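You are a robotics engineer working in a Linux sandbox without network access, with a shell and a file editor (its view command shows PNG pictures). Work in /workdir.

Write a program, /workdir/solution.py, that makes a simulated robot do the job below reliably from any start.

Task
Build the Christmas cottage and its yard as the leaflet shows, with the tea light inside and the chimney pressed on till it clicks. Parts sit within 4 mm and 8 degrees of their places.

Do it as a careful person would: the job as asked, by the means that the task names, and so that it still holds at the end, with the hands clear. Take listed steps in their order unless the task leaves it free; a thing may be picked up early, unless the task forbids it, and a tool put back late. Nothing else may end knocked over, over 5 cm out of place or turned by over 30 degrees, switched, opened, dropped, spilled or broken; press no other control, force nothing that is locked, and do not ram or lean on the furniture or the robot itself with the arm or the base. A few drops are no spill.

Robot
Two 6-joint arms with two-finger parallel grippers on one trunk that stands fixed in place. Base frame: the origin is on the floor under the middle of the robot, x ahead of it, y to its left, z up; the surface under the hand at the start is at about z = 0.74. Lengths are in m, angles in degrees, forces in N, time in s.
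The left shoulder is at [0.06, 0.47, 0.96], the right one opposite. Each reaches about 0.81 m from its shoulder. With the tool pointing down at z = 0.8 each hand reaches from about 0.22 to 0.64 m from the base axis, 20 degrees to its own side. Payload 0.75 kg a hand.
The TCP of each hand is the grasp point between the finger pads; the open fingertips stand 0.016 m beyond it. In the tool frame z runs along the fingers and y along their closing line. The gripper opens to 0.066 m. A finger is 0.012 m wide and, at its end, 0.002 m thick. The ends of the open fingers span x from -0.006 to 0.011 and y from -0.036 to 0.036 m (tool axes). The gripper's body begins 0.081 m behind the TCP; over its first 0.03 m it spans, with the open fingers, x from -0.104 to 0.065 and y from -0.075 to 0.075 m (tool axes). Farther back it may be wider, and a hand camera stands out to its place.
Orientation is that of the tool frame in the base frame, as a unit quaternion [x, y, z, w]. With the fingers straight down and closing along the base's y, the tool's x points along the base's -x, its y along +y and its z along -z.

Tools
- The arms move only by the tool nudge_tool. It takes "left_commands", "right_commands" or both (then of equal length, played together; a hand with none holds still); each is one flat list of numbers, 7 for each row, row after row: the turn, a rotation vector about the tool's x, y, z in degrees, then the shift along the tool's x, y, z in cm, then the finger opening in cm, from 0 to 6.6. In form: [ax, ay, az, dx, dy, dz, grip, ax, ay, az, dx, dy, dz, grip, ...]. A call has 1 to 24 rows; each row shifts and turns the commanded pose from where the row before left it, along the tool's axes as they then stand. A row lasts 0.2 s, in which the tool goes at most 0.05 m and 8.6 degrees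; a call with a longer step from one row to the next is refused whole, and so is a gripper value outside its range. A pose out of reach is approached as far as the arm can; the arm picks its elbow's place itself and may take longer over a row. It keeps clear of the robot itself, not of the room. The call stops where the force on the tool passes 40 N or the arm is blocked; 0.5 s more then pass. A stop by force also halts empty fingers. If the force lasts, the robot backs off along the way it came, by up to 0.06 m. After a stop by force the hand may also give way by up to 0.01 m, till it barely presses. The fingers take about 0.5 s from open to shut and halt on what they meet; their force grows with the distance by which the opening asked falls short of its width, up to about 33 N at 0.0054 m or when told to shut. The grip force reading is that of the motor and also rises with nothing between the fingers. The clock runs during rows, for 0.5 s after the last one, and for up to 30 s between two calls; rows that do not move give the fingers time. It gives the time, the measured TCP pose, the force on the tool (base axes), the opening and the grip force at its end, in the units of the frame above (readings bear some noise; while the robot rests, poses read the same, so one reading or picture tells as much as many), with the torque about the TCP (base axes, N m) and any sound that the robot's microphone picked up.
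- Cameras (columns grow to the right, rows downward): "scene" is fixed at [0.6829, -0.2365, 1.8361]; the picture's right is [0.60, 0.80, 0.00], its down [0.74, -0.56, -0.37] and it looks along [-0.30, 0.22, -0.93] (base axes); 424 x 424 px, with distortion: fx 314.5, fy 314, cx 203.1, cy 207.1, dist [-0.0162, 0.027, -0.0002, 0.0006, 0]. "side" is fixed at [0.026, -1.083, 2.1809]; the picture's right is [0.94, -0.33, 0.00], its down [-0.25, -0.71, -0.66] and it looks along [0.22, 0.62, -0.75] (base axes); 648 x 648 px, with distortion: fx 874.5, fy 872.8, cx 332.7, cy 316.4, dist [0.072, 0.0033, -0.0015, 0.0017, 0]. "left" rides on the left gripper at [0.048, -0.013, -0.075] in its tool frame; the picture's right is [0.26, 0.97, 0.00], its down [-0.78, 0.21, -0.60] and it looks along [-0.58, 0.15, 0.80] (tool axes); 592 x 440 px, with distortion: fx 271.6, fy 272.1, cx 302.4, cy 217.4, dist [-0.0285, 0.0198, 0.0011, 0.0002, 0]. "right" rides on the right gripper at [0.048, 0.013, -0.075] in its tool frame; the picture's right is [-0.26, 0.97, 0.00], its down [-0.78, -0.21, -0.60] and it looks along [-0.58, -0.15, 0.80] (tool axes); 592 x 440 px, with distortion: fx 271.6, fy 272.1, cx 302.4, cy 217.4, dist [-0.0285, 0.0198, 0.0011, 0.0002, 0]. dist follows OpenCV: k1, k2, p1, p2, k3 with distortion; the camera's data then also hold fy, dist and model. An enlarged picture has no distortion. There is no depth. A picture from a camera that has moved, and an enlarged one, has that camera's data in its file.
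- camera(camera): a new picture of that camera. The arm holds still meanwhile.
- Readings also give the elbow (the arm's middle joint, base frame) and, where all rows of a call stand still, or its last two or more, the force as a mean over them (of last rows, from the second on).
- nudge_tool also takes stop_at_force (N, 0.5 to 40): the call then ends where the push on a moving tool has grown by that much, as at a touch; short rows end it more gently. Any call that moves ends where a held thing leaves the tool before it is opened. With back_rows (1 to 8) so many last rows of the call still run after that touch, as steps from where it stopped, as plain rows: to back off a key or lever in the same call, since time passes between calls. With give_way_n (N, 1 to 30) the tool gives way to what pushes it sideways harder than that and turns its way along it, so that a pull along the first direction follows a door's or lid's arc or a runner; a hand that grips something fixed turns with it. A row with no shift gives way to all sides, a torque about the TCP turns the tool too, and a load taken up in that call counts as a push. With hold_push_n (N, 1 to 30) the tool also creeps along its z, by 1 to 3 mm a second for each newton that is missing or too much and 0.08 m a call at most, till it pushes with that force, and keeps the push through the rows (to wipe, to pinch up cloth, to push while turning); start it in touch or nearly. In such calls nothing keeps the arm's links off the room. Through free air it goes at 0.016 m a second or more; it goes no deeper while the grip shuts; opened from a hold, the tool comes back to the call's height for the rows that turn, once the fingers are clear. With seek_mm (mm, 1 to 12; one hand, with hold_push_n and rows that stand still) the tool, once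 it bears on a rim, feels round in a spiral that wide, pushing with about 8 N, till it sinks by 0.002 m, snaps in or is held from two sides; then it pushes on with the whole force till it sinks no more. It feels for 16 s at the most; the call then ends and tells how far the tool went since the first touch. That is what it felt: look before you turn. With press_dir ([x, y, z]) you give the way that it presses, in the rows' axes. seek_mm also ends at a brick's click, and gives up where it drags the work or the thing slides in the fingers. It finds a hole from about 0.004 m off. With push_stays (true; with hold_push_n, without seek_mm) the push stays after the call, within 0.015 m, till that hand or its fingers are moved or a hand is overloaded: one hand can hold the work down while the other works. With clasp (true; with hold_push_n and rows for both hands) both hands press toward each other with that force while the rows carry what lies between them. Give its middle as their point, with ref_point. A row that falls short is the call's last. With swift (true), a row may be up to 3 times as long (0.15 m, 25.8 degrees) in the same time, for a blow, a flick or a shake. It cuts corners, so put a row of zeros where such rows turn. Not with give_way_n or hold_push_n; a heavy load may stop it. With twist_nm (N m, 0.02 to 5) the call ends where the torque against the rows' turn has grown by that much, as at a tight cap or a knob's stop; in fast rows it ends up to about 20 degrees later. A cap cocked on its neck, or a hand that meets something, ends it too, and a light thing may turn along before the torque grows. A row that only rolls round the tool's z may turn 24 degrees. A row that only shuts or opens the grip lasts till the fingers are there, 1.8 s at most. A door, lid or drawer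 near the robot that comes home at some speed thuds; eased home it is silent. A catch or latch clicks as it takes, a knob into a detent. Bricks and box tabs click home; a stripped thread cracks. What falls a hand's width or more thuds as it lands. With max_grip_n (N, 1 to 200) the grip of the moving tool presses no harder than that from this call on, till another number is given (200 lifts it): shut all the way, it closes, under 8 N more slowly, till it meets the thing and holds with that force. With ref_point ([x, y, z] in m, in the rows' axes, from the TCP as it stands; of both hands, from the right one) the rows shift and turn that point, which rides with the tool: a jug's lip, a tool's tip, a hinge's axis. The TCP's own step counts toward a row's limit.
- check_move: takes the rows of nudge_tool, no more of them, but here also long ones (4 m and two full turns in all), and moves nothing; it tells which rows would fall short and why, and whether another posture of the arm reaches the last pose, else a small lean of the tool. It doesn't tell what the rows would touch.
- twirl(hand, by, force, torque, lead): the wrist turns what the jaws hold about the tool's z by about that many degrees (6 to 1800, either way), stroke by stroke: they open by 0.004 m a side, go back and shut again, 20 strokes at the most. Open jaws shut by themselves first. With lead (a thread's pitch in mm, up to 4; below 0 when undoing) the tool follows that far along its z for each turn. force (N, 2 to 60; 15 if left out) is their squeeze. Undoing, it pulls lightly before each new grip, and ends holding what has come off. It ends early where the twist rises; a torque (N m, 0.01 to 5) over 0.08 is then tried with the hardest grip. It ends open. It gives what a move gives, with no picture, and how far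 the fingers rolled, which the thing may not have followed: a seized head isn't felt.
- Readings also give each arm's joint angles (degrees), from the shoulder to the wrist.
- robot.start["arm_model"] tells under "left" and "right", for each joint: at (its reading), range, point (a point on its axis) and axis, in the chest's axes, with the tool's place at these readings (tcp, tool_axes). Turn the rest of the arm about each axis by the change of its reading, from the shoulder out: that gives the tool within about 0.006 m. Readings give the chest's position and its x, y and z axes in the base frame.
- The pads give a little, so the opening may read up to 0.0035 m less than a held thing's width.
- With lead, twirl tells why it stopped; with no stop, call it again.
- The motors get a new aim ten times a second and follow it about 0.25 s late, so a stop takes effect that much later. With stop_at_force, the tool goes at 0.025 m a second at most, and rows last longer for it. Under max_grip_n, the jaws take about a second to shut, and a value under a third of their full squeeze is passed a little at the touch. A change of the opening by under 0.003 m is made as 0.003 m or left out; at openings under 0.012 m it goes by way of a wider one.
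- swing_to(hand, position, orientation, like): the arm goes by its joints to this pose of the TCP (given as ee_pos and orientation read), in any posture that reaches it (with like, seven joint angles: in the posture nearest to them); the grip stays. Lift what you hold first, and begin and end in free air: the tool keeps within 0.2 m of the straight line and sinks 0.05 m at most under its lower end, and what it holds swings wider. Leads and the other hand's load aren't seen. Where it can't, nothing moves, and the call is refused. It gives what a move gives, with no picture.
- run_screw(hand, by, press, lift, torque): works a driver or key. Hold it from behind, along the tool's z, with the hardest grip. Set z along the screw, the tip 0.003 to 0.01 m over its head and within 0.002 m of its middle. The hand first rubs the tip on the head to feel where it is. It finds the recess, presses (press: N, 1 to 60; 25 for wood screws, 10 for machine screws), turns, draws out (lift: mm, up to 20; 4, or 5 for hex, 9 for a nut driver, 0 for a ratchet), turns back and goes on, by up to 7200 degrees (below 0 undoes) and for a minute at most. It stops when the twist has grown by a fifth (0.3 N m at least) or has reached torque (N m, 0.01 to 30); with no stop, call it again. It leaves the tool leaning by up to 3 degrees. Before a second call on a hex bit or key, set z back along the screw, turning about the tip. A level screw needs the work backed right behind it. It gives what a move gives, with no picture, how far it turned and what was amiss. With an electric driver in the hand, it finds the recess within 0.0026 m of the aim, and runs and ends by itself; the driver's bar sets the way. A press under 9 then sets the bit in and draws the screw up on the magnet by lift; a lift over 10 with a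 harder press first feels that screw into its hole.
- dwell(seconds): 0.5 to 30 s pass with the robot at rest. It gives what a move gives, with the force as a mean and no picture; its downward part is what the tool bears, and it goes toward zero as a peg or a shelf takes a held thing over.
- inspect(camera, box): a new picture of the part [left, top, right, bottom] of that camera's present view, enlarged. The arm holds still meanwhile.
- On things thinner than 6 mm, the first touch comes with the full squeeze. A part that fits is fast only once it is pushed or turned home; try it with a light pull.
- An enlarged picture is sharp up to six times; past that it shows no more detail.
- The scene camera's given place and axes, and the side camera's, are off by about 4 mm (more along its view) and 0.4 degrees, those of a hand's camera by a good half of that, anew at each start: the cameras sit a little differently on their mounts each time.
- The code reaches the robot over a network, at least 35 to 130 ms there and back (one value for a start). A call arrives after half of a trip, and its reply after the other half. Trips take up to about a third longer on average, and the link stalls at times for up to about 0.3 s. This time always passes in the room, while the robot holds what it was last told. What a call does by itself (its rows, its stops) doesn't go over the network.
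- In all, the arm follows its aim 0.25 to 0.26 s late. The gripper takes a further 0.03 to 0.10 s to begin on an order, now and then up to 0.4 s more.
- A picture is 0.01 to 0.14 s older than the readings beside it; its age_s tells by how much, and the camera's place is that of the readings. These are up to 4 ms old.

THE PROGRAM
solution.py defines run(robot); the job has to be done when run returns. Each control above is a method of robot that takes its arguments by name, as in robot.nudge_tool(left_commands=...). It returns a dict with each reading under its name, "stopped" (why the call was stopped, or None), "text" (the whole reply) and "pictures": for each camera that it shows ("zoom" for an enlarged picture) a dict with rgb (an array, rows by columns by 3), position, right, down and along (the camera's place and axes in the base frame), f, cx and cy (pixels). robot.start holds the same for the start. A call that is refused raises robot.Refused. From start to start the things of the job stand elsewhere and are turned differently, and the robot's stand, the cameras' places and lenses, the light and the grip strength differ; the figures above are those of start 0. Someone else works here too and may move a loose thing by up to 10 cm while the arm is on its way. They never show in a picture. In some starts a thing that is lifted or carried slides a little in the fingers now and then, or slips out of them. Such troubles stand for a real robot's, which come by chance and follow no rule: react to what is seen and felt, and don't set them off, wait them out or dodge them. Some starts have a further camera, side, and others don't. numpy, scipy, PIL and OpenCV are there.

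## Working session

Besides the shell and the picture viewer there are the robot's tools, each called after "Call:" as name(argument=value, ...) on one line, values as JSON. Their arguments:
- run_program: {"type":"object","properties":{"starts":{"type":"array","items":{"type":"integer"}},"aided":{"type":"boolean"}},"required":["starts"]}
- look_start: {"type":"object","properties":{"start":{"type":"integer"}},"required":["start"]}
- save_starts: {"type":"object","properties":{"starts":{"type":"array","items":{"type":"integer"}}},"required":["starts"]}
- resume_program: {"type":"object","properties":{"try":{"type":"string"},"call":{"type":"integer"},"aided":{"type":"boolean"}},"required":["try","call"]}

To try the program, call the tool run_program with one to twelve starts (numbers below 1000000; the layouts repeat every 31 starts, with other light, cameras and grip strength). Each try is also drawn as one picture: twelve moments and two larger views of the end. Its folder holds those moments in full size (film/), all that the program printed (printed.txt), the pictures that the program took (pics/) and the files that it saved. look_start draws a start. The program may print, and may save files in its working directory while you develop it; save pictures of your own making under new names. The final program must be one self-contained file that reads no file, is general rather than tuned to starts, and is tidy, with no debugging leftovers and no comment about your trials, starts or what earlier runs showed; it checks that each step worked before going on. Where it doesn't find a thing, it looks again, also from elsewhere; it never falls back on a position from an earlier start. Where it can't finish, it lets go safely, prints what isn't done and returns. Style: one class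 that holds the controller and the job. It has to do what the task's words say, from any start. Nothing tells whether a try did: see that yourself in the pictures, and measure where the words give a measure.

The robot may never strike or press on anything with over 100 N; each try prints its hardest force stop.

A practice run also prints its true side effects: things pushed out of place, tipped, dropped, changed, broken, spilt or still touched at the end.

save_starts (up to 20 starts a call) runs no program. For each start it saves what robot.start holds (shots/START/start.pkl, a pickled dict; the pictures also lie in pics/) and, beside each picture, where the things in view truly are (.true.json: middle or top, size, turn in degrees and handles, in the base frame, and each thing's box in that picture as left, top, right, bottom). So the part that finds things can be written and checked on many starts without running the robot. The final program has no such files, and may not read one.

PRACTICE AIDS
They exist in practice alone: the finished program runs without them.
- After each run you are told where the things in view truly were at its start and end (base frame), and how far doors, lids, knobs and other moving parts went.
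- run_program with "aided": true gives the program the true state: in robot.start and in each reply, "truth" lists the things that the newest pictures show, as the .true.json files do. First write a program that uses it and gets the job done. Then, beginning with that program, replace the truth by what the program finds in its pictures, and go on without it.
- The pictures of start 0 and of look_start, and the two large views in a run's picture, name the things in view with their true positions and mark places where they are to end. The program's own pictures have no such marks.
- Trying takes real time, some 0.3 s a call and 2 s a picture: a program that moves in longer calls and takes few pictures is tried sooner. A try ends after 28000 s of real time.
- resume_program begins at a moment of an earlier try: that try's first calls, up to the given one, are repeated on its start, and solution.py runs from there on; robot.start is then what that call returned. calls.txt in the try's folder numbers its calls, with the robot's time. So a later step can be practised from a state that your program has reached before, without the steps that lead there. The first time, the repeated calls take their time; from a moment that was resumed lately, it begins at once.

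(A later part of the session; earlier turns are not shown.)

```bash
cd /workdir && cat src/a_geom.py src/b_shapes.py
```

```text
"""Builds the Christmas cottage kit with two arms."""
from contextlib import contextmanager, suppress
from itertools import accumulate, compress, islice, pairwise, product
from types import SimpleNamespace as Record

import cv2
import numpy as np
from scipy import linalg, ndimage
from scipy.spatial import ConvexHull
from scipy.spatial.transform import Rotation

MM = 0.001
DEG = np.pi / 180
X, Y, Z = np.eye(3)


# ---------------------------------------------------------------- poses

def turn(vector):
    """The rotation matrix of a rotation vector."""
    return cv2.Rodrigues(np.asarray(vector, float))[0]


def turn_of(matrix):
    """The rotation vector of a rotation matrix."""
    return Rotation.from_matrix(matrix).as_rotvec()


def pose(rotation=None, position=(0, 0, 0)):
    result = np.eye(4)
    if rotation is not None:
        result[:3, :3] = rotation
    result[:3, 3] = position
    return result


def flat(x, y, z=0.0, yaw=0.0):
    """An upright pose, from millimetres and degrees."""
    return pose(turn(Z * yaw * DEG), np.array([x, y, z]) * MM)


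def inverse(frame):
    return pose(frame[:3, :3].T, -frame[:3, :3].T @ frame[:3, 3])


def carry(frame, points):
    return np.asarray(points) @ frame[:3, :3].T + frame[:3, 3]


def shifted(frame, by):
    return pose(frame[:3, :3], frame[:3, 3] + by)


def twisted(frame, twist):
    """The frame shifted by twist[:3] and turned about its own origin by twist[3:]."""
    return pose(turn(twist[3:]) @ frame[:3, :3], frame[:3, 3] + twist[:3])


def twist_between(first, second):
    return np.r_[second[:3, 3] - first[:3, 3], turn_of(second[:3, :3] @ first[:3, :3].T)]


def norm(vector):
    return np.linalg.norm(vector, axis=-1)


def unit(vector):
    return vector / (norm(vector)[..., None] + 1e-12)


def tip_over(first, second):
    """The shortest rotation that takes one direction into another."""
    axis = np.cross(first, second)
    return turn(unit(axis) * np.arctan2(norm(axis), first @ second))


def lever(offset):
    """The matrix that refers a twist to a point which lies at this offset."""
    result = np.eye(6)
    result[:3, 3:] = np.cross(np.eye(3), offset).T
    return result


def both(rotation):
    """The matrix that turns both halves of a twist."""
    return np.kron(np.eye(2), rotation)


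def between(first, second, share):
    return twisted(first, share * twist_between(first, second))


def yaw_of(frame):
    return np.arctan2(frame[1, 0], frame[0, 0])


# ---------------------------------------------------------------- the arms' kinematics

SIDE = {"left": 1, "right": -1}
UPPER_ARM = np.array([0.05955, 0, 0.3])
FOREARM, HAND = 0.3, 0.1997
JOINT_LOW = np.array([-169, -98, 26, -120, 12, -169]) * DEG   # short of the stops, and of a straight elbow or wrist
JOINT_HIGH = np.array([169, 68.5, 172, 120, 120, 169]) * DEG
DOWN = np.diag([-1.0, 1.0, -1.0])


def shoulder(hand):
    return np.array([0.06, 0.47 * SIDE[hand], 0.96])


def chain(hand, joints):
    """The tool's pose, and each joint's point and axis."""
    upward = -SIDE[hand] * Z
    rotation, position, points, axes = np.eye(3), shoulder(hand), [], []
    for angle, axis, link in zip(joints, (upward, Y, Y, upward, Y, upward),
                                 (0 * Z, UPPER_ARM, FOREARM * Z, 0 * Z, 0 * Z, HAND * Z)):
        points.append(position)
        axes.append(rotation @ axis)
        rotation = rotation @ turn(axis * angle)
        position = position + rotation @ link
    return pose(rotation, position), np.array(points), np.array(axes)


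def tool_at(hand, joints):
    return chain(hand, joints)[0]


def joints_for(hand, tool):
    """The elbow-up joint angles for a tool pose, or None where it is too far."""
    sign, upper = -SIDE[hand], norm(UPPER_ARM)
    wrist = tool[:3, 3] - HAND * tool[:3, 2] - shoulder(hand)
    cosine = (wrist @ wrist - upper ** 2 - FOREARM ** 2) / (2 * upper * FOREARM)
    if abs(cosine) > 1:
        return None
    bend, crank = np.arccos(cosine), np.arctan2(UPPER_ARM[0], UPPER_ARM[2])
    waist = np.arctan2(wrist[1], wrist[0])
    lift = (np.arctan2(norm(wrist[:2]), wrist[2]) - crank
            - np.arctan2(FOREARM * np.sin(bend), upper + FOREARM * cosine))
    rest = (turn(Z * waist) @ turn(Y * (lift + bend + crank))).T @ tool[:3, :3]
    return np.array([sign * waist, lift, bend + crank, sign * np.arctan2(rest[1, 2], rest[0, 2]),
                     np.arccos(np.clip(rest[2, 2], -1, 1)), sign * np.arctan2(rest[2, 1], -rest[2, 0])])


# ---------------------------------------------------------------- shapes, in millimetres

COLOURS = {
    "hand": (56, 56, 56), "table": (110, 122, 110), "board": (148, 132, 112), "snow": (198, 198, 198),
    "floor": (189, 167, 134), "stone": (153, 148, 142), "hole": (33, 33, 33), "brass": (174, 150, 108),
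    "walnut": (87, 68, 59), "pane": (165, 136, 82), "door": (98, 46, 40), "slate": (91, 102, 94),
    "pine": (150, 128, 98), "wax": (200, 198, 188), "flame": (190, 162, 100), "brick": (152, 87, 74),
    "iron": (65, 63, 63), "tip": (52, 52, 52), "green": (62, 78, 64), "pink": (139, 98, 96), "red": (102, 54, 52),
    "board side": (84, 73, 63), "snow side": (122, 122, 121),
}
MATERIAL = {name: index for index, name in enumerate(COLOURS)}
PALETTE = np.array(list(COLOURS.values()), float)
BRISTLY = [MATERIAL[name] for name in ("green", "pink", "red")]
ALIKE = [(MATERIAL["snow"], MATERIAL["wax"]), (MATERIAL["board"], MATERIAL["pine"])]  # told apart only by light and shade
GROUNDS = [MATERIAL[name] for name in ("table", "board", "snow")]
WHITES = [MATERIAL[name] for name in ("snow", "wax")]
SHADED = [MATERIAL[name] for name in ("board side", "snow side")]


def solid(material, corners, traced=True):
    """A convex body: its bounding planes, its triangles, and points along its edges."""
    corners = np.asarray(corners, float) * MM
    hull = ConvexHull(corners)
    _, first, face = np.unique(np.round(hull.equations, 6) + 0.0, axis=0, return_index=True, return_inverse=True)
    planes, marks = hull.equations[first], []
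    for index, triangle in enumerate(hull.simplices):
        for corner, other in enumerate(hull.neighbors[index]):
            if other > index and face[other] != face[index]:
                start, end = corners[np.delete(triangle, corner)]
                length = norm(end - start)
                count = int(np.ceil(length / (1.5 * MM)))
                marks += [np.r_[start + (end - start) * (step + 0.5) / count, (end - start) / length,
                                planes[face[index], :3], planes[face[other], :3], length / count,
                                MATERIAL[material]] for step in range(count)]
    low, high = corners.min(0), corners.max(0)
    return Record(material=MATERIAL[material], planes=planes, corners=corners[hull.vertices], low=low, high=high,
                  middle=(low + high) / 2, radius=norm(corners - (low + high) / 2).max(), marks=np.array(marks),
                  triangles=corners[hull.simplices], normals=hull.equations[:, :3], area=hull.area, traced=traced)


def outside(body, points):
    """About how far points lie outside a convex body."""
    return (points @ body.planes[:, :3].T + body.planes[:, 3]).max(-1)


def patches(solids, count=240):
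    """Samples of the outer surface, as rows of: point, normal times area, material."""
    rows, random, whole = [], np.random.default_rng(0), sum(body.area for body in solids)
    for body in solids:
        number = max(int(count * body.area / whole), 4)
        sizes = np.cumsum(norm(np.cross(*np.diff(body.triangles, axis=1).transpose(1, 0, 2))))
        chosen = np.searchsorted(sizes, (np.arange(number) + 0.5) / number * sizes[-1])
        points = np.einsum("nk,nkd->nd", random.dirichlet(np.ones(3), number), body.triangles[chosen])
        bare = np.all([outside(other, points + 0.05 * MM * body.normals[chosen]) > 0 for other in solids], 0)
        rows.append(np.c_[points, body.normals[chosen] * body.area / number, np.full(number, body.material)][bare])
    return np.vstack(rows)


def box(material, xs, ys, zs, traced=True):
    return solid(material, [(x, y, z) for x in xs for y in ys for z in zs], traced)


def lathe(material, profile, x=0.0, y=0.0, sides=24, traced=True):
    """A body of revolution, from (radius, height) pairs."""
    angles = (np.arange(sides) + 0.5) * 2 * np.pi / sides
    return solid(material, [(x + r * np.cos(a), y + r * np.sin(a), z) for r, z in profile for a in angles], traced)


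def ball(material, radius, height):
    return lathe(material, [(radius * np.cos(a), height + radius * np.sin(a)) for a in np.arange(-80, 81, 16) * DEG])


def peg(radius, x=0.0, material="pine"):
    return lathe(material, [(radius - 1, -12), (radius, -11), (radius, 0)], x, sides=16)


def bore(radius, x, y):
    return lathe("hole", [(radius, 0), (radius, 0.1)], x, y, sides=16)


def socket(x, y):
    return box("hole", (x - 5.2, x + 5.2), (y - 5.2, y + 5.2), (0, 0.1))


def slab(material, outline, thickness):
    """A flat body, from its outline in x and z."""
    return solid(material, [(x, side * thickness / 2, z) for x, z in outline for side in (-1, 1)])


def bounds(solids, skin):
    """Some bodies, points on their surface, and the balls and boxes round them."""
    middle = (skin.min(0) + skin.max(0)) / 2
    middles, radii, lows, highs = map(np.array, zip(*[(body.middle, body.radius, body.low, body.high) for body in solids]))
    return Record(solids=solids, skin=skin, middle=middle, radius=norm(skin - middle).max(),
                  middles=middles, radii=radii, lows=lows, highs=highs)


def shape(*solids):
    marks = np.vstack([body.marks for body in solids if body.traced] or [np.zeros((0, 14))])
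    skin = np.vstack([body.corners for body in solids] + [body.marks[:, :3] for body in solids])
    skin = skin[np.unique(np.round(skin / (3 * MM)), axis=0, return_index=True)[1]]
    return Record(**vars(bounds(solids, skin)), points=marks[:, 0:3], along=marks[:, 3:6],
                  faces=(marks[:, 6:9], marks[:, 9:12]), length=marks[:, 12], material=marks[:, 13].astype(int),
                  lot=np.arange(len(marks)) * 0.6180339887 % 1, patches=patches(solids))


def plate(material, outline, thickness):
    """A board. Its sides are mostly in shade, and only the edges of its top are sharp."""
    return (solid(material, [(x, y, z) for x, y in outline for z in (-0.1, 0)]),
            solid(material + " side", [(x, y, z) for x, y in outline for z in (-thickness, -0.1)], False))


def window(x, z, width=16.6, height=24.6):
    return [box(material, (x - width / 2 + rim, x + width / 2 - rim), (-depth, depth),
                (z - height / 2 + rim, z + height / 2 - rim)) for material, rim, depth in (("iron", 0, 2.1), ("pane", 1, 2.2))]


def flange(xs, ys):
    """A strip beside a post's groove, whose mouth flares."""
    return solid("walnut", [(x, y, z) for x in xs for y in ys for z in (0, 65)]
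                 + [(np.sign(x) * max(abs(x), 4.4), np.sign(y) * max(abs(y), 4.4), 70) for x in xs for y in ys])


def tree(colour, radius, height):
    return shape(peg(3.5), lathe("pine", [(11, 0), (11, 13.5)]), lathe("pine", [(2, 13.5), (2, 18.5)], sides=6),
                 lathe(colour, [(radius, 18.5), (1.5, height)]))


SOCKETS = [(-53, -2), (53, -2), (53, 72), (-53, 72)]
YARD_HOLES = {"green tree": (-103, 62), "pink tree": (-100, -20), "red tree": (103, 55),
              "snowman": (92, -35), "lamp": (-35, -48)}
BOARD_HOLES = {"green tree": (-90, 95), "pink tree": (-5, 95), "red tree": (80, 95),
               "snowman": (-15, 0), "lamp": (-90, 0)}
CLIPS = [(-105, -50), (-25, -50), (25, -50), (105, -50), (-109, 10), (-61, 10), (-109, 85), (-61, 85)]
OUTLINE = [(sx * x, sy * y) for x, y in ((130, 94), (122, 102)) for sx in (-1, 1) for sy in (-1, 1)]
SQUARE = [(x, y) for x in (-135, 135) for y in (-140, 140)]
STONE = [(10.3 * np.sin(a), -8 * np.cos(a)) for a in np.arange(7) * 2 * np.pi / 7]

FINGER = np.array([(x, y, z) for xs, ys, z in (((-3, 10), (-0.5, 2.5), 17.5), ((-19, 24), (2, 21), -32),
                                               ((-26, 33), (3, 29), -58), ((-22, 28), (3, 29), -90))
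                   for x in xs for y in ys])
FINGERTIP = np.array([(-1.2, 0, 17.2), (8.8, 0, 17.2), (-1.2, 1.4, 17.2), (8.8, 1.4, 17.2),
                      (-17.3, 4.2, -30), (22.3, 4.2, -30), (-17.3, 19.8, -30), (18.75, 19.8, -30)])


def fingertip(side):
    body = solid("tip", FINGERTIP * [1, side, 1])
    body.marks = body.marks[body.marks[:, 2] > -24 * MM]
    return shape(body)


SHAPES = {
    "finger": shape(solid("hand", FINGER, False)),
    "other finger": shape(solid("hand", FINGER * [1, -1, 1], False)),
    "fingertip": fingertip(1), "other fingertip": fingertip(-1),
    "palm": shape(box("hand", (-28, 30), (-76, 76), (-135, -81), False),
                  box("hand", (-106, -28), (-25, 25), (-165, -88), False),
                  box("hand", (-35, 35), (-36, 36), (-240, -135), False)),
    "lens": shape(box("hand", (30, 67), (-29, 29), (-102, -68), False)),
    "forearm": shape(box("hand", (-32, 32), (-32, 32), (-330, 30), False)),
    "backdrop": shape(box("table", (-900, 900), (-900, 900), (200, 220), False)),
    "base": shape(
        *plate("snow", OUTLINE, 20),
        box("floor", (-44, 44), (7, 63), (0, 0.1)),
        lathe("brass", [(23.5, 0), (23.5, 5)], 0, 35),
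        *[solid("stone", [(x + u, y + v, z) for u, v in STONE for z in (0, 0.1)])
          for x, y in ((2, -20), (-2, -42), (2, -64), (-2, -86))],
        *[socket(x, y) for x, y in SOCKETS],
        *[bore(3.8, x, y) for x, y in YARD_HOLES.values()],
        *[bore(3.4, x, -86) for x in (-86, -30, 30, 86)]),
    "rack": shape(*plate("board", SQUARE, 18), *[socket(x, -110) for x in (-100, -34, 32, 98)],
                  *[box("board", (x - 5, x + 5), (y + 2.4 * side, y + 8.4 * side), (0, 15), False)
                    for x, y in CLIPS for side in (-1, 1)]),
    "board": shape(*plate("board", SQUARE, 18),
                   *[bore(3.8, x, y) for x, y in BOARD_HOLES.values()],
                   *[bore(3.4, x, y) for x in (47, 103) for y in (-50, -105)]),
    "post": shape(box("walnut", (-9, 4), (-9, 4), (0, 70)), flange((4, 9), (-9, -2.4)), flange((-9, -2.4), (4, 9)),
                  flange((2.4, 9), (2.4, 9)), box("pine", (-4.9, 4.9), (-4.9, 4.9), (-15, 0))),
    "gable": shape(slab("snow", [(-32.2, 0), (32.2, 0), (32.2, 83), (0, 108.2), (-32.2, 83)], 4),
                   *window(0, 37), *window(0, 77.7, 13.6, 13.6)),
    "window wall": shape(box("snow", (-48, 48), (-2, 2), (0, 70)),
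                         *[body for x in (-28, 0, 28) for body in window(x, 37)]),
    "door wall": shape(box("snow", (-48, 48), (-2, 2), (0, 70)), box("door", (-11, 11), (-2.5, 2.5), (1.5, 47.5)),
                       *[body for x in (-29, 29) for body in window(x, 37)]),
    "roof": shape(*[solid("slate", [(x, side * y, z) for x in (-70, 70) for y, z in ((58.4, 0), (60.6, 3.5), (0, 50.7), (0, 45.5))])
                    for side in (-1, 1)],
                  box("walnut", (-70, 70), (-7, 7), (45.5, 60.5)), lathe("pine", [(3.5, 60.5), (3.5, 71.5), (2.5, 72.5)], sides=16)),
    "chimney": shape(lathe("brick", [(8.5, 0), (8.5, 26.5)]), lathe("snow", [(10.5, 26.5), (10.5, 31)]),
                     lathe("hole", [(4, -0.1), (4, 0)], sides=12, traced=False)),
    "tea light": shape(lathe("wax", [(19, 0), (19, 18)]),
                       lathe("flame", [(3, 18), (4.3, 24), (1, 36)], sides=12)),
    "green tree": tree("green", 17.6, 105), "red tree": tree("red", 15.8, 85), "pink tree": tree("pink", 15.6, 68),
    "snowman": shape(peg(3.5), ball("snow", 16, 15), ball("snow", 11.5, 38), lathe("red", [(10.5, 28), (10.5, 32)]),
                     lathe("iron", [(11, 47), (11, 49)]), lathe("iron", [(7, 49), (7.5, 60)])),
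    "lamp": shape(peg(3.5, material="iron"), lathe("iron", [(8, 0), (7, 12), (3, 18)]),
                  lathe("iron", [(2.7, 18), (2.7, 60.2)], sides=12), lathe("flame", [(6, 60.2), (8.2, 76.2)]),
                  lathe("iron", [(9.5, 76.2), (9.5, 78.4), (1.5, 85)])),
    "fence": shape(*[box("pine", (x - 4.25, x + 4.25), (-4.25, 4.25), (0, 36)) for x in (-28, 28)],
                   *[slab("pine", [(x - 3.4, 2), (x + 3.4, 2), (x + 3.4, 28.6), (x, 34.3), (x - 3.4, 28.6)], 5.7) for x in (-14, 0, 14)],
                   *[box("pine", (-36, 36), (-1.2, 1.2), (z - 2, z + 2)) for z in (9, 22.4)],
                   peg(3, -28), peg(3, 28)),
}


def thing(kind, frame, name=None):
    return Record(kind=kind, name=name or kind, shape=SHAPES[kind], pose=frame)


def fixture(body):
    """A part of the room. Only the points of other things are tried against it."""
    return Record(kind="room", name="room", pose=np.eye(4), shape=bounds([body], body.corners))


def moved(item, frame):
    return Record(kind=item.kind, name=item.name, shape=item.shape, pose=frame)


def fingers(tool, opening):
    return [thing("finger", tool @ pose(None, Y * opening / 2)),
            thing("other finger", tool @ pose(None, -Y * opening / 2))]


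def arm_things(hand, tool, opening):
    """The fingers, the palm, the forearm and the camera of an arm whose tool is there."""
    wrist = tool[:3, 3] - HAND * tool[:3, 2]
    joints = joints_for(hand, tool)
    elbow = shoulder(hand) if joints is None else chain(hand, joints)[1][2]
    return fingers(tool, opening) + [thing("palm", tool), thing("forearm", pose(tip_over(Z, unit(wrist - elbow)), wrist)),
                                     thing("lens", tool)]


def skin_of(item):
    return carry(item.pose, item.shape.skin)


def middle_of(item):
    return carry(item.pose, item.shape.middle)


def holes_of(item):
    """Where a thing's holes are, from its origin."""
    return np.array([item.pose[:3, :3] @ body.middle for body in item.shape.solids if body.material == MATERIAL["hole"]])


def gap(first, second, limit):
    """About how far apart two groups of things are, up to a limit."""
    middles, radii = np.reshape([middle_of(other) for other in second], (-1, 3)), [other.shape.radius for other in second]
    for one in first:
        for other, distance in zip(second, norm(middles - middle_of(one)) - radii - one.shape.radius):
            for hull, probe in ((one, other), (other, one)) if distance < limit else ():
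                points = carry(inverse(hull.pose) @ probe.pose, probe.shape.skin).T.copy()
                boxes = np.all((points.min(1) < hull.shape.highs + limit) & (points.max(1) > hull.shape.lows - limit), 1)
                for body in compress(hull.shape.solids, boxes):
                    near = np.all((points < body.high[:, None] + limit) & (points > body.low[:, None] - limit), 0)
                    limit = outside(body, points.T[near]).min(initial=limit)
                    if limit <= 0:
                        return limit
    return limit
```

```bash
cd /workdir && cat src/c_vision.py
```

```text
# ---------------------------------------------------------------- seeing

def view_of(picture):
    """A picture with its camera's data. The pose's axes are right, down and along."""
    left, _, right = np.linalg.svd(np.array([picture["right"], picture["down"], picture["along"]]).T)
    return Record(rgb=np.asarray(picture["rgb"], np.float32), pose=pose(left @ right, picture["position"]),
                  focal=np.array([picture["f"], picture.get("fy", picture["f"])]),
                  centre=np.array([picture["cx"], picture["cy"]]), dist=np.array(picture["dist"]) if "dist" in picture else None,
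                  size=np.array(np.shape(picture["rgb"])[1::-1]), hands=[])


def project(view, points):
    local = (points - view.pose[:3, 3]) @ view.pose[:3, :3]
    plane = local[..., :2] / np.maximum(local[..., 2:], 1e-4)
    if view.dist is not None:
        k1, k2, p1, p2, k3 = view.dist
        x, y = plane[..., 0], plane[..., 1]
        r = np.minimum(x * x + y * y, 2.5)
        gain = 1 + r * (k1 + r * (k2 + r * k3))
        plane = np.stack([x * gain + 2 * p1 * x * y + p2 * (r + 2 * x * x),
                          y * gain + 2 * p2 * x * y + p1 * (r + 2 * y * y)], -1)
    return plane * view.focal + view.centre


def in_view(view, pixels, border=2):
    return np.all((pixels >= border) & (pixels <= view.size - 1 - border), -1)


def colours_at(image, pixels):
    """Interpolated colours at an array of pixels with at least two leading dimensions."""
    rows = np.ascontiguousarray(np.clip(pixels, -9, 9999).reshape(len(pixels), -1, 2), np.float32)
    return cv2.remap(image, rows, None, cv2.INTER_LINEAR,
                     borderMode=cv2.BORDER_REPLICATE).reshape(pixels.shape[:-1] + image.shape[2:])


def cast(things, eye, rays):
    """How far each ray goes, and the material that it meets (-1 for none)."""
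    depth, material = np.full(len(rays), np.inf), np.full(len(rays), -1)
    for item in things:
        toward = carry(item.pose, item.shape.middle) - eye
        passing = np.flatnonzero(toward @ toward - (rays @ toward) ** 2 < (item.shape.radius + 0.003) ** 2)
        if not len(passing):
            continue
        origin, local = carry(inverse(item.pose), eye), rays[passing] @ item.pose[:3, :3]
        toward = item.shape.middles - origin
        near = (toward ** 2).sum(1)[:, None] - (toward @ local.T) ** 2 < item.shape.radii[:, None] ** 2
        for index in np.flatnonzero(near.any(1)):
            body, chosen = item.shape.solids[index], passing[near[index]]
            slope = body.planes[:, :3] @ local[near[index]].T
            reach = -(body.planes[:, :3] @ origin + body.planes[:, 3])[:, None] / np.where(np.abs(slope) < 1e-9, 1e-9, slope)
            enter = np.where(slope < 0, reach, -np.inf).max(0)
            leave = np.where(slope >= 0, reach, np.inf).min(0)
            hit = (enter < leave) & (enter > 0) & (enter < depth[chosen])
            depth[chosen[hit]], material[chosen[hit]] = enter[hit], body.material
    return depth, material


def outline(view, things, targets, spacing=4.0):
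    """Points on the targets' visible edges, with the colours to be expected on their two sides."""
    eye, found = view.pose[:3, 3], []
    for index, item in enumerate(targets):
        model = item.shape
        sight = carry(inverse(item.pose), eye) - model.points
        front = [(face * sight).sum(1) > 0 for face in model.faces]
        seen = model.length * norm(np.cross(model.along, unit(sight))) * view.focal[0] / norm(sight)
        keep = (front[0] != front[1]) & (model.lot * spacing < seen)
        found.append(np.c_[carry(item.pose, model.points[keep]), model.along[keep] @ item.pose[:3, :3].T,
                           model.material[keep], np.full(keep.sum(), index)])
    found = np.vstack(found)
    found = found[in_view(view, project(view, found[:, :3]), 4) & ((found[:, :3] - eye) @ view.pose[:3, 2] > 0.02)]
    points, own = found[:, :3], found[:, 6].astype(int)
    distance, rays = norm(points - eye), unit(points - eye)
    across = unit(np.cross(rays, found[:, 3:6]))
    step = 1.2 / view.focal[0] * across
    depth, material = cast(things + view.hands, eye, unit(np.vstack([rays - step, rays + step, rays - 3 * step, rays + 3 * step, rays])))
    depth, material = depth.reshape(5, -1), material.reshape(5, -1)
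    expected, unknown = PALETTE[material[:2]], material[:2] <= 0
    sampled = unknown | (np.sort(material[:2].T)[:, None] == ALIKE).all(2).any(1)
    if sampled.any():
        expected[sampled] = colours_at(view.rgb, project(view, eye + rays + [-6 * step, 6 * step]))[sampled]
    contrast = np.log(expected[1] + 20) - np.log(expected[0] + 20)
    below = project(view, points - 0.01 * Z)
    side, top = colours_at(view.rgb, np.array([below, 2 * project(view, points) - below])).sum(2) if len(points) else (0, 0)
    keep = ((material[:2] == own).any(0) & ((material[:4] > 0) | (depth[:4] > distance + 5 * MM)).all(0)
            & (norm(contrast) > 0.12 + 0.3 * unknown.any(0)) & (depth[4] > distance - 1.5 * MM)
            & ~(np.isin(material[:2], SHADED).any(0) & (side > 0.87 * top)))
    points = points - np.outer(own == MATERIAL["hole"], Z * 1.2 * MM)
    pixel = np.maximum(distance / view.focal[0], np.isin(own, BRISTLY) * MM)
    return Record(points=points[keep], across=across[keep], pixel=pixel[keep], contrast=contrast[keep],
                  step=(expected[1] - expected[0])[keep], owner=found[keep, 7].astype(int), known=~sampled.any(0)[keep])


def edge_slopes(edges, targets, directions):
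    """How far the targets' twists take each edge point along a direction of its own."""
    origins = np.array([item.pose[:3, 3] for item in targets])[edges.owner]
    slopes = np.zeros((len(origins), len(targets), 6))
    slopes[np.arange(len(origins)), edges.owner] = np.c_[directions, np.cross(edges.points - origins, directions)]
    return slopes.reshape(len(origins), 6 * len(targets))


def hue_of(colours):
    return colours - colours.mean(-1, keepdims=True)


def agreement(steps, contrast, strictness):
    """The part of each step of colour that goes the way of the contrast, less a share of the rest."""
    agreeing = (steps * unit(contrast)).sum(-1)
    return agreeing - strictness * np.sqrt(np.maximum((steps ** 2).sum(-1) - agreeing ** 2, 0))


def find_edges(view, edges, reach):
    """For each edge point: how many pixels across it the picture's edge lies, and how sure that is.

    An edge counts if it has the expected contrast, or else, as the light may undo that, the expected change of hue.
    """
    pixels = project(view, edges.points)
    stride = project(view, edges.points + edges.across * edges.pixel[:, None]) - pixels
    sideways = stride[:, ::-1] * [1, -1]
    offsets = np.arange(-np.ceil(reach) - 4, np.ceil(reach) + 4.1, 0.5)
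    grid = (pixels[:, None, None] + offsets[:, None, None] * stride[:, None, None]
            + np.array([-1.2, 0, 1.2])[:, None] * sideways[:, None, None])
    profile = colours_at(view.rgb, grid).mean(2)
    slope = 2 * ndimage.gaussian_filter1d(profile, 1.8, axis=1, order=1, mode="nearest")
    relative = slope / (ndimage.gaussian_filter1d(profile, 3, axis=1, mode="nearest") + 20)
    contrast = edges.contrast[:, None]
    hue = hue_of(contrast)
    strength = np.clip([agreement(relative, contrast, 0.4) / (0.14 * norm(contrast)),
                        (agreement(hue_of(relative), hue, 0.4) - 0.004) / (0.14 * norm(hue) + 0.01) * (norm(hue) > 0.05)], 0, 1)
    rise = np.array([(slope * unit(edges.step)[:, None]).sum(2), norm(slope + hue_of(slope))])
    peak = (rise >= np.roll(rise, 1, 2)) & (rise > np.roll(rise, -1, 2)) & (np.abs(offsets) <= reach)
    share = np.clip(rise / np.maximum((rise * peak).max(2, keepdims=True), 1e-6), 0, 1)
    strength[1] *= 0.7
    merit = peak * strength * np.sqrt(share) * np.exp(-(offsets / reach) ** 2)
    way, rows = merit.max(2).argmax(0), np.arange(len(pixels))
    best = np.clip(merit[way, rows].argmax(1), 1, len(offsets) - 2)
    low, top, high = (rise[way, rows, best + shift] for shift in (-1, 0, 1))
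    offset = offsets[best] + 0.25 * np.clip((high - low) / np.maximum(2 * top - low - high, 1e-6), -1, 1)
    return offset, strength[way, rows, best] ** 2 * (merit[way, rows, best] > 0.1) * in_view(view, pixels, 3)


def align(views, others, targets, spread, start, reaches):
    """Twists the targets, within their joint covariance, till their edges lie on the pictures' edges.

    Gives the twists, their new covariance, and for each target how many edge points were to be seen and found.
    """
    stiffness, change = linalg.block_diag(np.linalg.inv(spread), 1 / 0.3 ** 2), np.r_[start, 0]
    for reach in reaches:
        placed = [moved(item, twisted(item.pose, twist)) for item, twist in zip(targets, change[:-1].reshape(-1, 6))]
        rows = [np.zeros((0, len(change) + 3))]
        for view in views:
            edges = outline(view, others + placed, placed)
            if len(edges.points):
                slopes = edge_slopes(edges, placed, edges.across / edges.pixel[:, None])
                offset, sure = find_edges(view, edges, reach)
                rows.append(np.c_[slopes, np.sign(edges.step.sum(1)), offset + slopes @ change[:-1], sure, edges.owner])
        rows = np.vstack(rows)
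        slopes, (offset, sure, owner) = rows[:, :-3], rows[:, -3:].T
        for width in np.geomspace(reach, max(reach / 4, 1.0), 5):
            weight = sure / (1 + ((offset - slopes @ change) / width) ** 2) ** 2 / (1.5 * width) ** 2
            system = slopes.T @ (slopes * weight[:, None]) + stiffness
            change = np.linalg.solve(system, slopes.T @ (weight * offset))
    hits = (sure > 0.1) & (np.abs(offset - slopes @ change) < 1.6)
    seen, found = (np.bincount(owner.astype(int), weights, len(targets)) for weights in (None, hits))
    return Record(change=change[:-1], spread=np.linalg.inv(system)[:-1, :-1], seen=seen, found=found)


def search(view, others, targets, spread, trials=3000):
    """The targets' twists, within their joint covariance, at which their edges agree best with the picture."""
    edges = outline(view, others + targets, targets)
    if len(edges.points) < 6:
        return np.zeros(len(spread))
    chosen = np.flatnonzero(edges.known | (edges.known.sum() < 40))
    edges = Record(**{name: values[chosen[::len(chosen) // 250 + 1]] for name, values in vars(edges).items()})
    root = np.linalg.cholesky(spread)
    slopes = edge_slopes(edges, targets, edges.across / edges.pixel[:, None]) @ root
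    power, axes = np.linalg.eigh(slopes.T @ slopes / len(slopes))
    sizes = np.sqrt(np.maximum(power[-6:], 1e-9))
    axes, pixels = root @ axes[:, -6:] / sizes, project(view, edges.points)
    rates = np.stack([project(view, edges.points + MM * axis) - pixels for axis in np.eye(3)], -1) / MM
    drift = np.stack([edge_slopes(edges, targets, rates[:, row]) @ axes for row in (0, 1)], 1)
    stride = np.einsum("nij,nj->ni", rates, edges.across * edges.pixel[:, None])
    spans, best, step = 3 * sizes, np.zeros((1, 6)), np.inf
    while step > 2 and spans.max() > 3:
        step = 2.0
        while np.prod(2 * (spans // step) + 1) * len(best) > trials:
            step *= 1.1
        tries = (best[:, None] + lattice(*zip(np.eye(6) * step, (spans // step).astype(int)))).reshape(-1, 6)
        image = np.log(cv2.GaussianBlur(view.rgb, (0, 0), 0.7 * step) + 20)
        places = pixels + (drift @ tries.T).transpose(2, 0, 1)
        rise = colours_at(image, places + 1.2 * step * stride) - colours_at(image, places - 1.2 * step * stride)
        scores = np.clip(agreement(rise, edges.contrast, 0.7) / (0.6 * norm(edges.contrast)), 0, 1).mean(1)
        best = tries[np.argsort(-scores * np.exp(-norm(tries / sizes) ** 2 / 80))[:4]]
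        spans = np.minimum(spans, 0.7 * step)
    return axes @ best[0]


def lattice(*steps):
    """All sums of whole multiples of some twists, each given as (twist, greatest multiple)."""
    counts = np.meshgrid(*[np.arange(-count, count + 1) for _, count in steps])
    return sum(count.reshape(-1, 1) * np.asarray(twist) for count, (twist, _) in zip(counts, steps))


def spread_of(shift, angle):
    """A covariance, from millimetres and degrees (each one number or one for each axis)."""
    return np.diag(np.r_[np.ones(3) * shift * MM, np.ones(3) * angle * DEG] ** 2)


# ---------------------------------------------------------------- finding things by their colours

HUE_AXES = np.array([[0.333, 0.333, 0.333], [0.707, 0, -0.707], [-0.408, 0.816, -0.408]], np.float32)
BEARINGS = unit(Rotation.create_group("I").apply([0.3, 0.15, 1]))


def evidence(view, things, step=2):
    """For each material: how much better it explains each pixel than the known things do, from -1 to 1.

    White may look grey in the shade. Pine has about the boards' colour; on them it shows by being lighter and warmer than what is round it.
    """
    pixels = np.stack(np.meshgrid(*[np.arange(0.0, size, step) for size in view.size]), -1)
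    lens = np.array([[view.focal[0], 0, view.centre[0]], [0, view.focal[1], view.centre[1]], [0, 0, 1]])
    plane = cv2.undistortPoints(pixels.reshape(-1, 1, 2), lens, view.dist)[:, 0]
    depth, material = (values.reshape(pixels.shape[:2]) for values in
                       cast(things + view.hands, view.pose[:3, 3], unit(np.c_[plane, np.ones(len(plane))]) @ view.pose[:3, :3].T))
    colour, palette = np.log(cv2.GaussianBlur(view.rgb, (0, 0), 0.8)[::step, ::step] + 20), np.log(PALETTE + 20, dtype=np.float32)
    sample = next((material == index for index in GROUNDS if np.mean(material == index) > 0.1), material >= -1)
    tints = (colour - palette[material])[sample]
    green = tints @ HUE_AXES[2]                               # the unknown things on the table are all less green than it
    colour, palette = (colour - np.median(tints[green >= np.percentile(green, 75)], axis=0)) @ HUE_AXES.T, palette @ HUE_AXES.T
    light, warmth, verdure = (colour[..., axis, None] - palette[:, axis] for axis in range(3))
    tinge = (warmth ** 2 + verdure ** 2) / (0.025 + 0.15 * norm(palette[:, 1:])) ** 2
    own_light, own_tinge = (np.take_along_axis(values, np.maximum(material, 0)[..., None], -1)[..., 0] for values in (light, tinge))
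    plain = (material > 0) * np.exp(-own_tinge / 2 - (own_light / 0.4) ** 2)
    shade = ndimage.gaussian_filter(plain * own_light, 15) / (ndimage.gaussian_filter(plain, 15) + 0.02)
    cost = np.log1p(((light - shade[..., None]) / 0.22) ** 2 + tinge)
    known = np.full(depth.shape, 2.2)
    for index in np.unique(material[material > 0]):
        known = np.where(ndimage.maximum_filter(material == index, 5), np.minimum(known, cost[..., index]), known)
    gain = np.clip(known[..., None] - cost, -1, 1)
    gain[..., WHITES] = np.maximum(gain[..., WHITES], np.minimum(gain[..., [MATERIAL["snow side"]]], 0))
    gain[cost[..., MATERIAL["hand"]] < known] *= 0.2
    wooden = ndimage.minimum_filter(material == MATERIAL["board"], 5) & (own_tinge < 9)
    if wooden.any():
        glow, blur = colour @ [10, 20, 0], 5 * MM * view.focal[0] / np.median(depth[wooden]) / step
        glow -= ndimage.gaussian_filter(wooden * glow, blur) / (ndimage.gaussian_filter(wooden * 1.0, blur) + 1e-6)
        gain[wooden, MATERIAL["pine"]] = np.clip(glow[wooden] - 0.1, -1, 1)
    return Record(view=view, step=step, gain=gain.astype(np.float16), cost=cost[..., :MATERIAL["table"] + 1].copy(),
                  depth=np.where(ndimage.maximum_filter(material == 0, 7) | (material < 0), 0, depth))


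def cells(proof, points):
    """Where points lie in the evidence, and whether they are in plain view there."""
    pixels = project(proof.view, points)
    column, row = np.moveaxis((np.clip(pixels, 0, proof.view.size - 2) / proof.step + 0.5).astype(int), -1, 0)
    return row, column, in_view(proof.view, pixels) & (norm(points - proof.view.pose[:3, 3]) < proof.depth[row, column] + 0.01)


def surface_of(members, most=400):
    """Samples of some things' surface about its middle, in the first one's frame, and from which bearings they show."""
    members = [moved(member, inverse(members[0].pose) @ member.pose) for member in members]
    rows = np.vstack([np.c_[carry(member.pose, rows[:, :3]), rows[:, 3:6] @ member.pose[:3, :3].T, rows[:, 6]]
                      for member in members for rows in [member.shape.patches]])
    marks = np.cumsum(norm(rows[:, 3:6]) ** 0.5)
    chosen, counts = np.unique(np.searchsorted(marks, np.linspace(0, marks[-1], most)), return_counts=True)
    points, areas = rows[chosen, :3], rows[chosen, 3:6] * (counts / norm(rows[chosen, 3:6]) ** 0.5 * marks[-1] / most)[:, None]
    bare = [(cast(members, eye, unit(points - eye))[0] > norm(points - eye) - 2 * MM) | (areas @ eye < 0) for eye in 2 * BEARINGS]
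    middle = np.average(points, 0, norm(areas))
    return Record(middle=middle, points=points - middle, areas=areas, material=rows[chosen, 6].astype(int), bare=np.array(bare))


def fitness(proofs, surface, turns, places, every=1, least=-1):
    """For each pose of a surface: the area that speaks for it less that which speaks against, and all that shows."""
    points = surface.points[::every] @ turns.transpose(0, 2, 1) + places[:, None]
    scores, areas = 0, 0
    for proof in proofs:
        toward = np.einsum("nij,ni->nj", turns, unit(proof.view.pose[:3, 3] - places))
        row, column, plain = cells(proof, points)
        area = np.maximum(toward @ surface.areas[::every].T, 0) * (plain & surface.bare[(toward @ BEARINGS.T).argmax(1), ::every])
        scores = scores + (area * np.maximum(proof.gain[row, column, surface.material[::every]], least)).sum(1)
        areas = areas + area.sum(1)
    return scores, areas


def mistaken(proofs, model, frame):
    """Whether a tree, were it there, would have another tree's colour."""
    crown, gains = model.patches[np.isin(model.patches[:, 6], BRISTLY)], np.zeros(len(BRISTLY))
    for proof in proofs:
        row, column, plain = cells(proof, carry(frame, crown[:, :3]))
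        gains += proof.gain[row[plain], column[plain]][:, BRISTLY].sum(0, dtype=float)
    return gains.any() and BRISTLY[gains.argmax()] != crown[0, 6]


def ground(supports, points):
    """The height of the table or the board under each point."""
    height = np.zeros(points.shape[:-1])
    for item in supports:
        top, local = item.shape.solids[0], carry(inverse(item.pose), points)[..., :2]
        over = np.all((local > top.low[:2]) & (local < top.high[:2]), -1)
        height = np.maximum(height, over * (item.pose[2, 3] + top.high[2]))
    return height


def likely_poses(proofs, members, supports, region, stances, least):
    """The most likely poses of a thing that rests somewhere in a region, best first, each with its score."""
    random, model, surface = np.random.default_rng(0), members[0].shape, surface_of(members)
    skin = model.skin[np.r_[np.unique((model.skin @ BEARINGS.T).argmax(0)), 0:len(model.skin):len(model.skin) // 30]]
    skin, pace = skin - surface.middle, max(model.radius / 6, 6 * MM)

    def rated(turns, spots, sinks, every=1):
        spots = np.c_[spots, np.zeros(len(spots))]
        points = skin @ turns.transpose(0, 2, 1) + spots[:, None]
        floor = ground(supports, spots)
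        spots[:, 2] = (ground(supports, points) - points[..., 2]).max(1) - sinks
        scores, areas = fitness(proofs, surface, turns, spots, every, least)
        perched = np.where(turns[:, 2, 2] > 0.9999, 0.012, spots[:, 2] - floor)
        return spots, scores - 5 * perched * np.abs(scores), scores / (areas + 1e-9)

    grid = np.stack(np.meshgrid(*[np.arange(low, high, pace) for low, high in region], [0], indexing="ij"), -1).squeeze(2)
    grid[..., 2] = ground(supports, grid) + min(-skin[:, 2].min(), 0.025)
    rough = np.max([fitness(proofs, surface, np.tile(turn(axis * 90 * DEG), (grid.size // 3, 1, 1)), grid.reshape(-1, 3), 8, 0)[0]
                    for axis in (0 * Z, X, Y)], 0)
    rough = ndimage.gaussian_filter(rough.reshape(grid.shape[:2]), 1).ravel()
    found, grid, faint = [], grid.reshape(-1, 3)[:, :2], 0.3 * rough.max()
    for _ in range(10):
        if rough.max() <= faint:
            break
        peak = grid[rough.argmax()]
        rough[norm(grid - peak) < 2.6 * pace] = 0
        turns, sinks = (np.repeat(values, 8, 0) for values in stances)
        spots = peak + random.normal(size=(len(turns), 2)) * pace
        scores = rated(turns, spots, sinks, 4)[1].reshape(-1, 8)
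        ranking = np.argsort(-scores.max(1))
        best = np.union1d(ranking[:8], ranking[stances[0][ranking, 2, 2] > 0.9999][:2])
        best, rows = 8 * best + scores[best].argmax(1), 24 * np.arange(len(best))
        for scale in np.geomspace(1.2, 0.12, 9):
            turns, spots, sinks = (np.repeat(values[best], 24, 0) for values in (turns, spots, sinks))
            noise = random.normal(size=(len(turns), 5)) * scale * (np.arange(len(turns)) % 24 > 0)[:, None]
            noise[:, 2:4] *= turns[:, 2:, 2] < 0.9999
            turns, spots = Rotation.from_rotvec(noise[:, 2:] * 12 * DEG).as_matrix() @ turns, spots + noise[:, :2] * pace
            places, scores, shares = rated(turns, spots, sinks, 2 if scale > 0.4 else 1)
            best = rows + scores.reshape(-1, 24).argmax(1)
        found += [Record(pose=pose(turns[row], places[row] - turns[row] @ surface.middle), score=scores[row], share=shares[row])
                  for row in best]
    return sorted(found, key=lambda option: -option.score)
```

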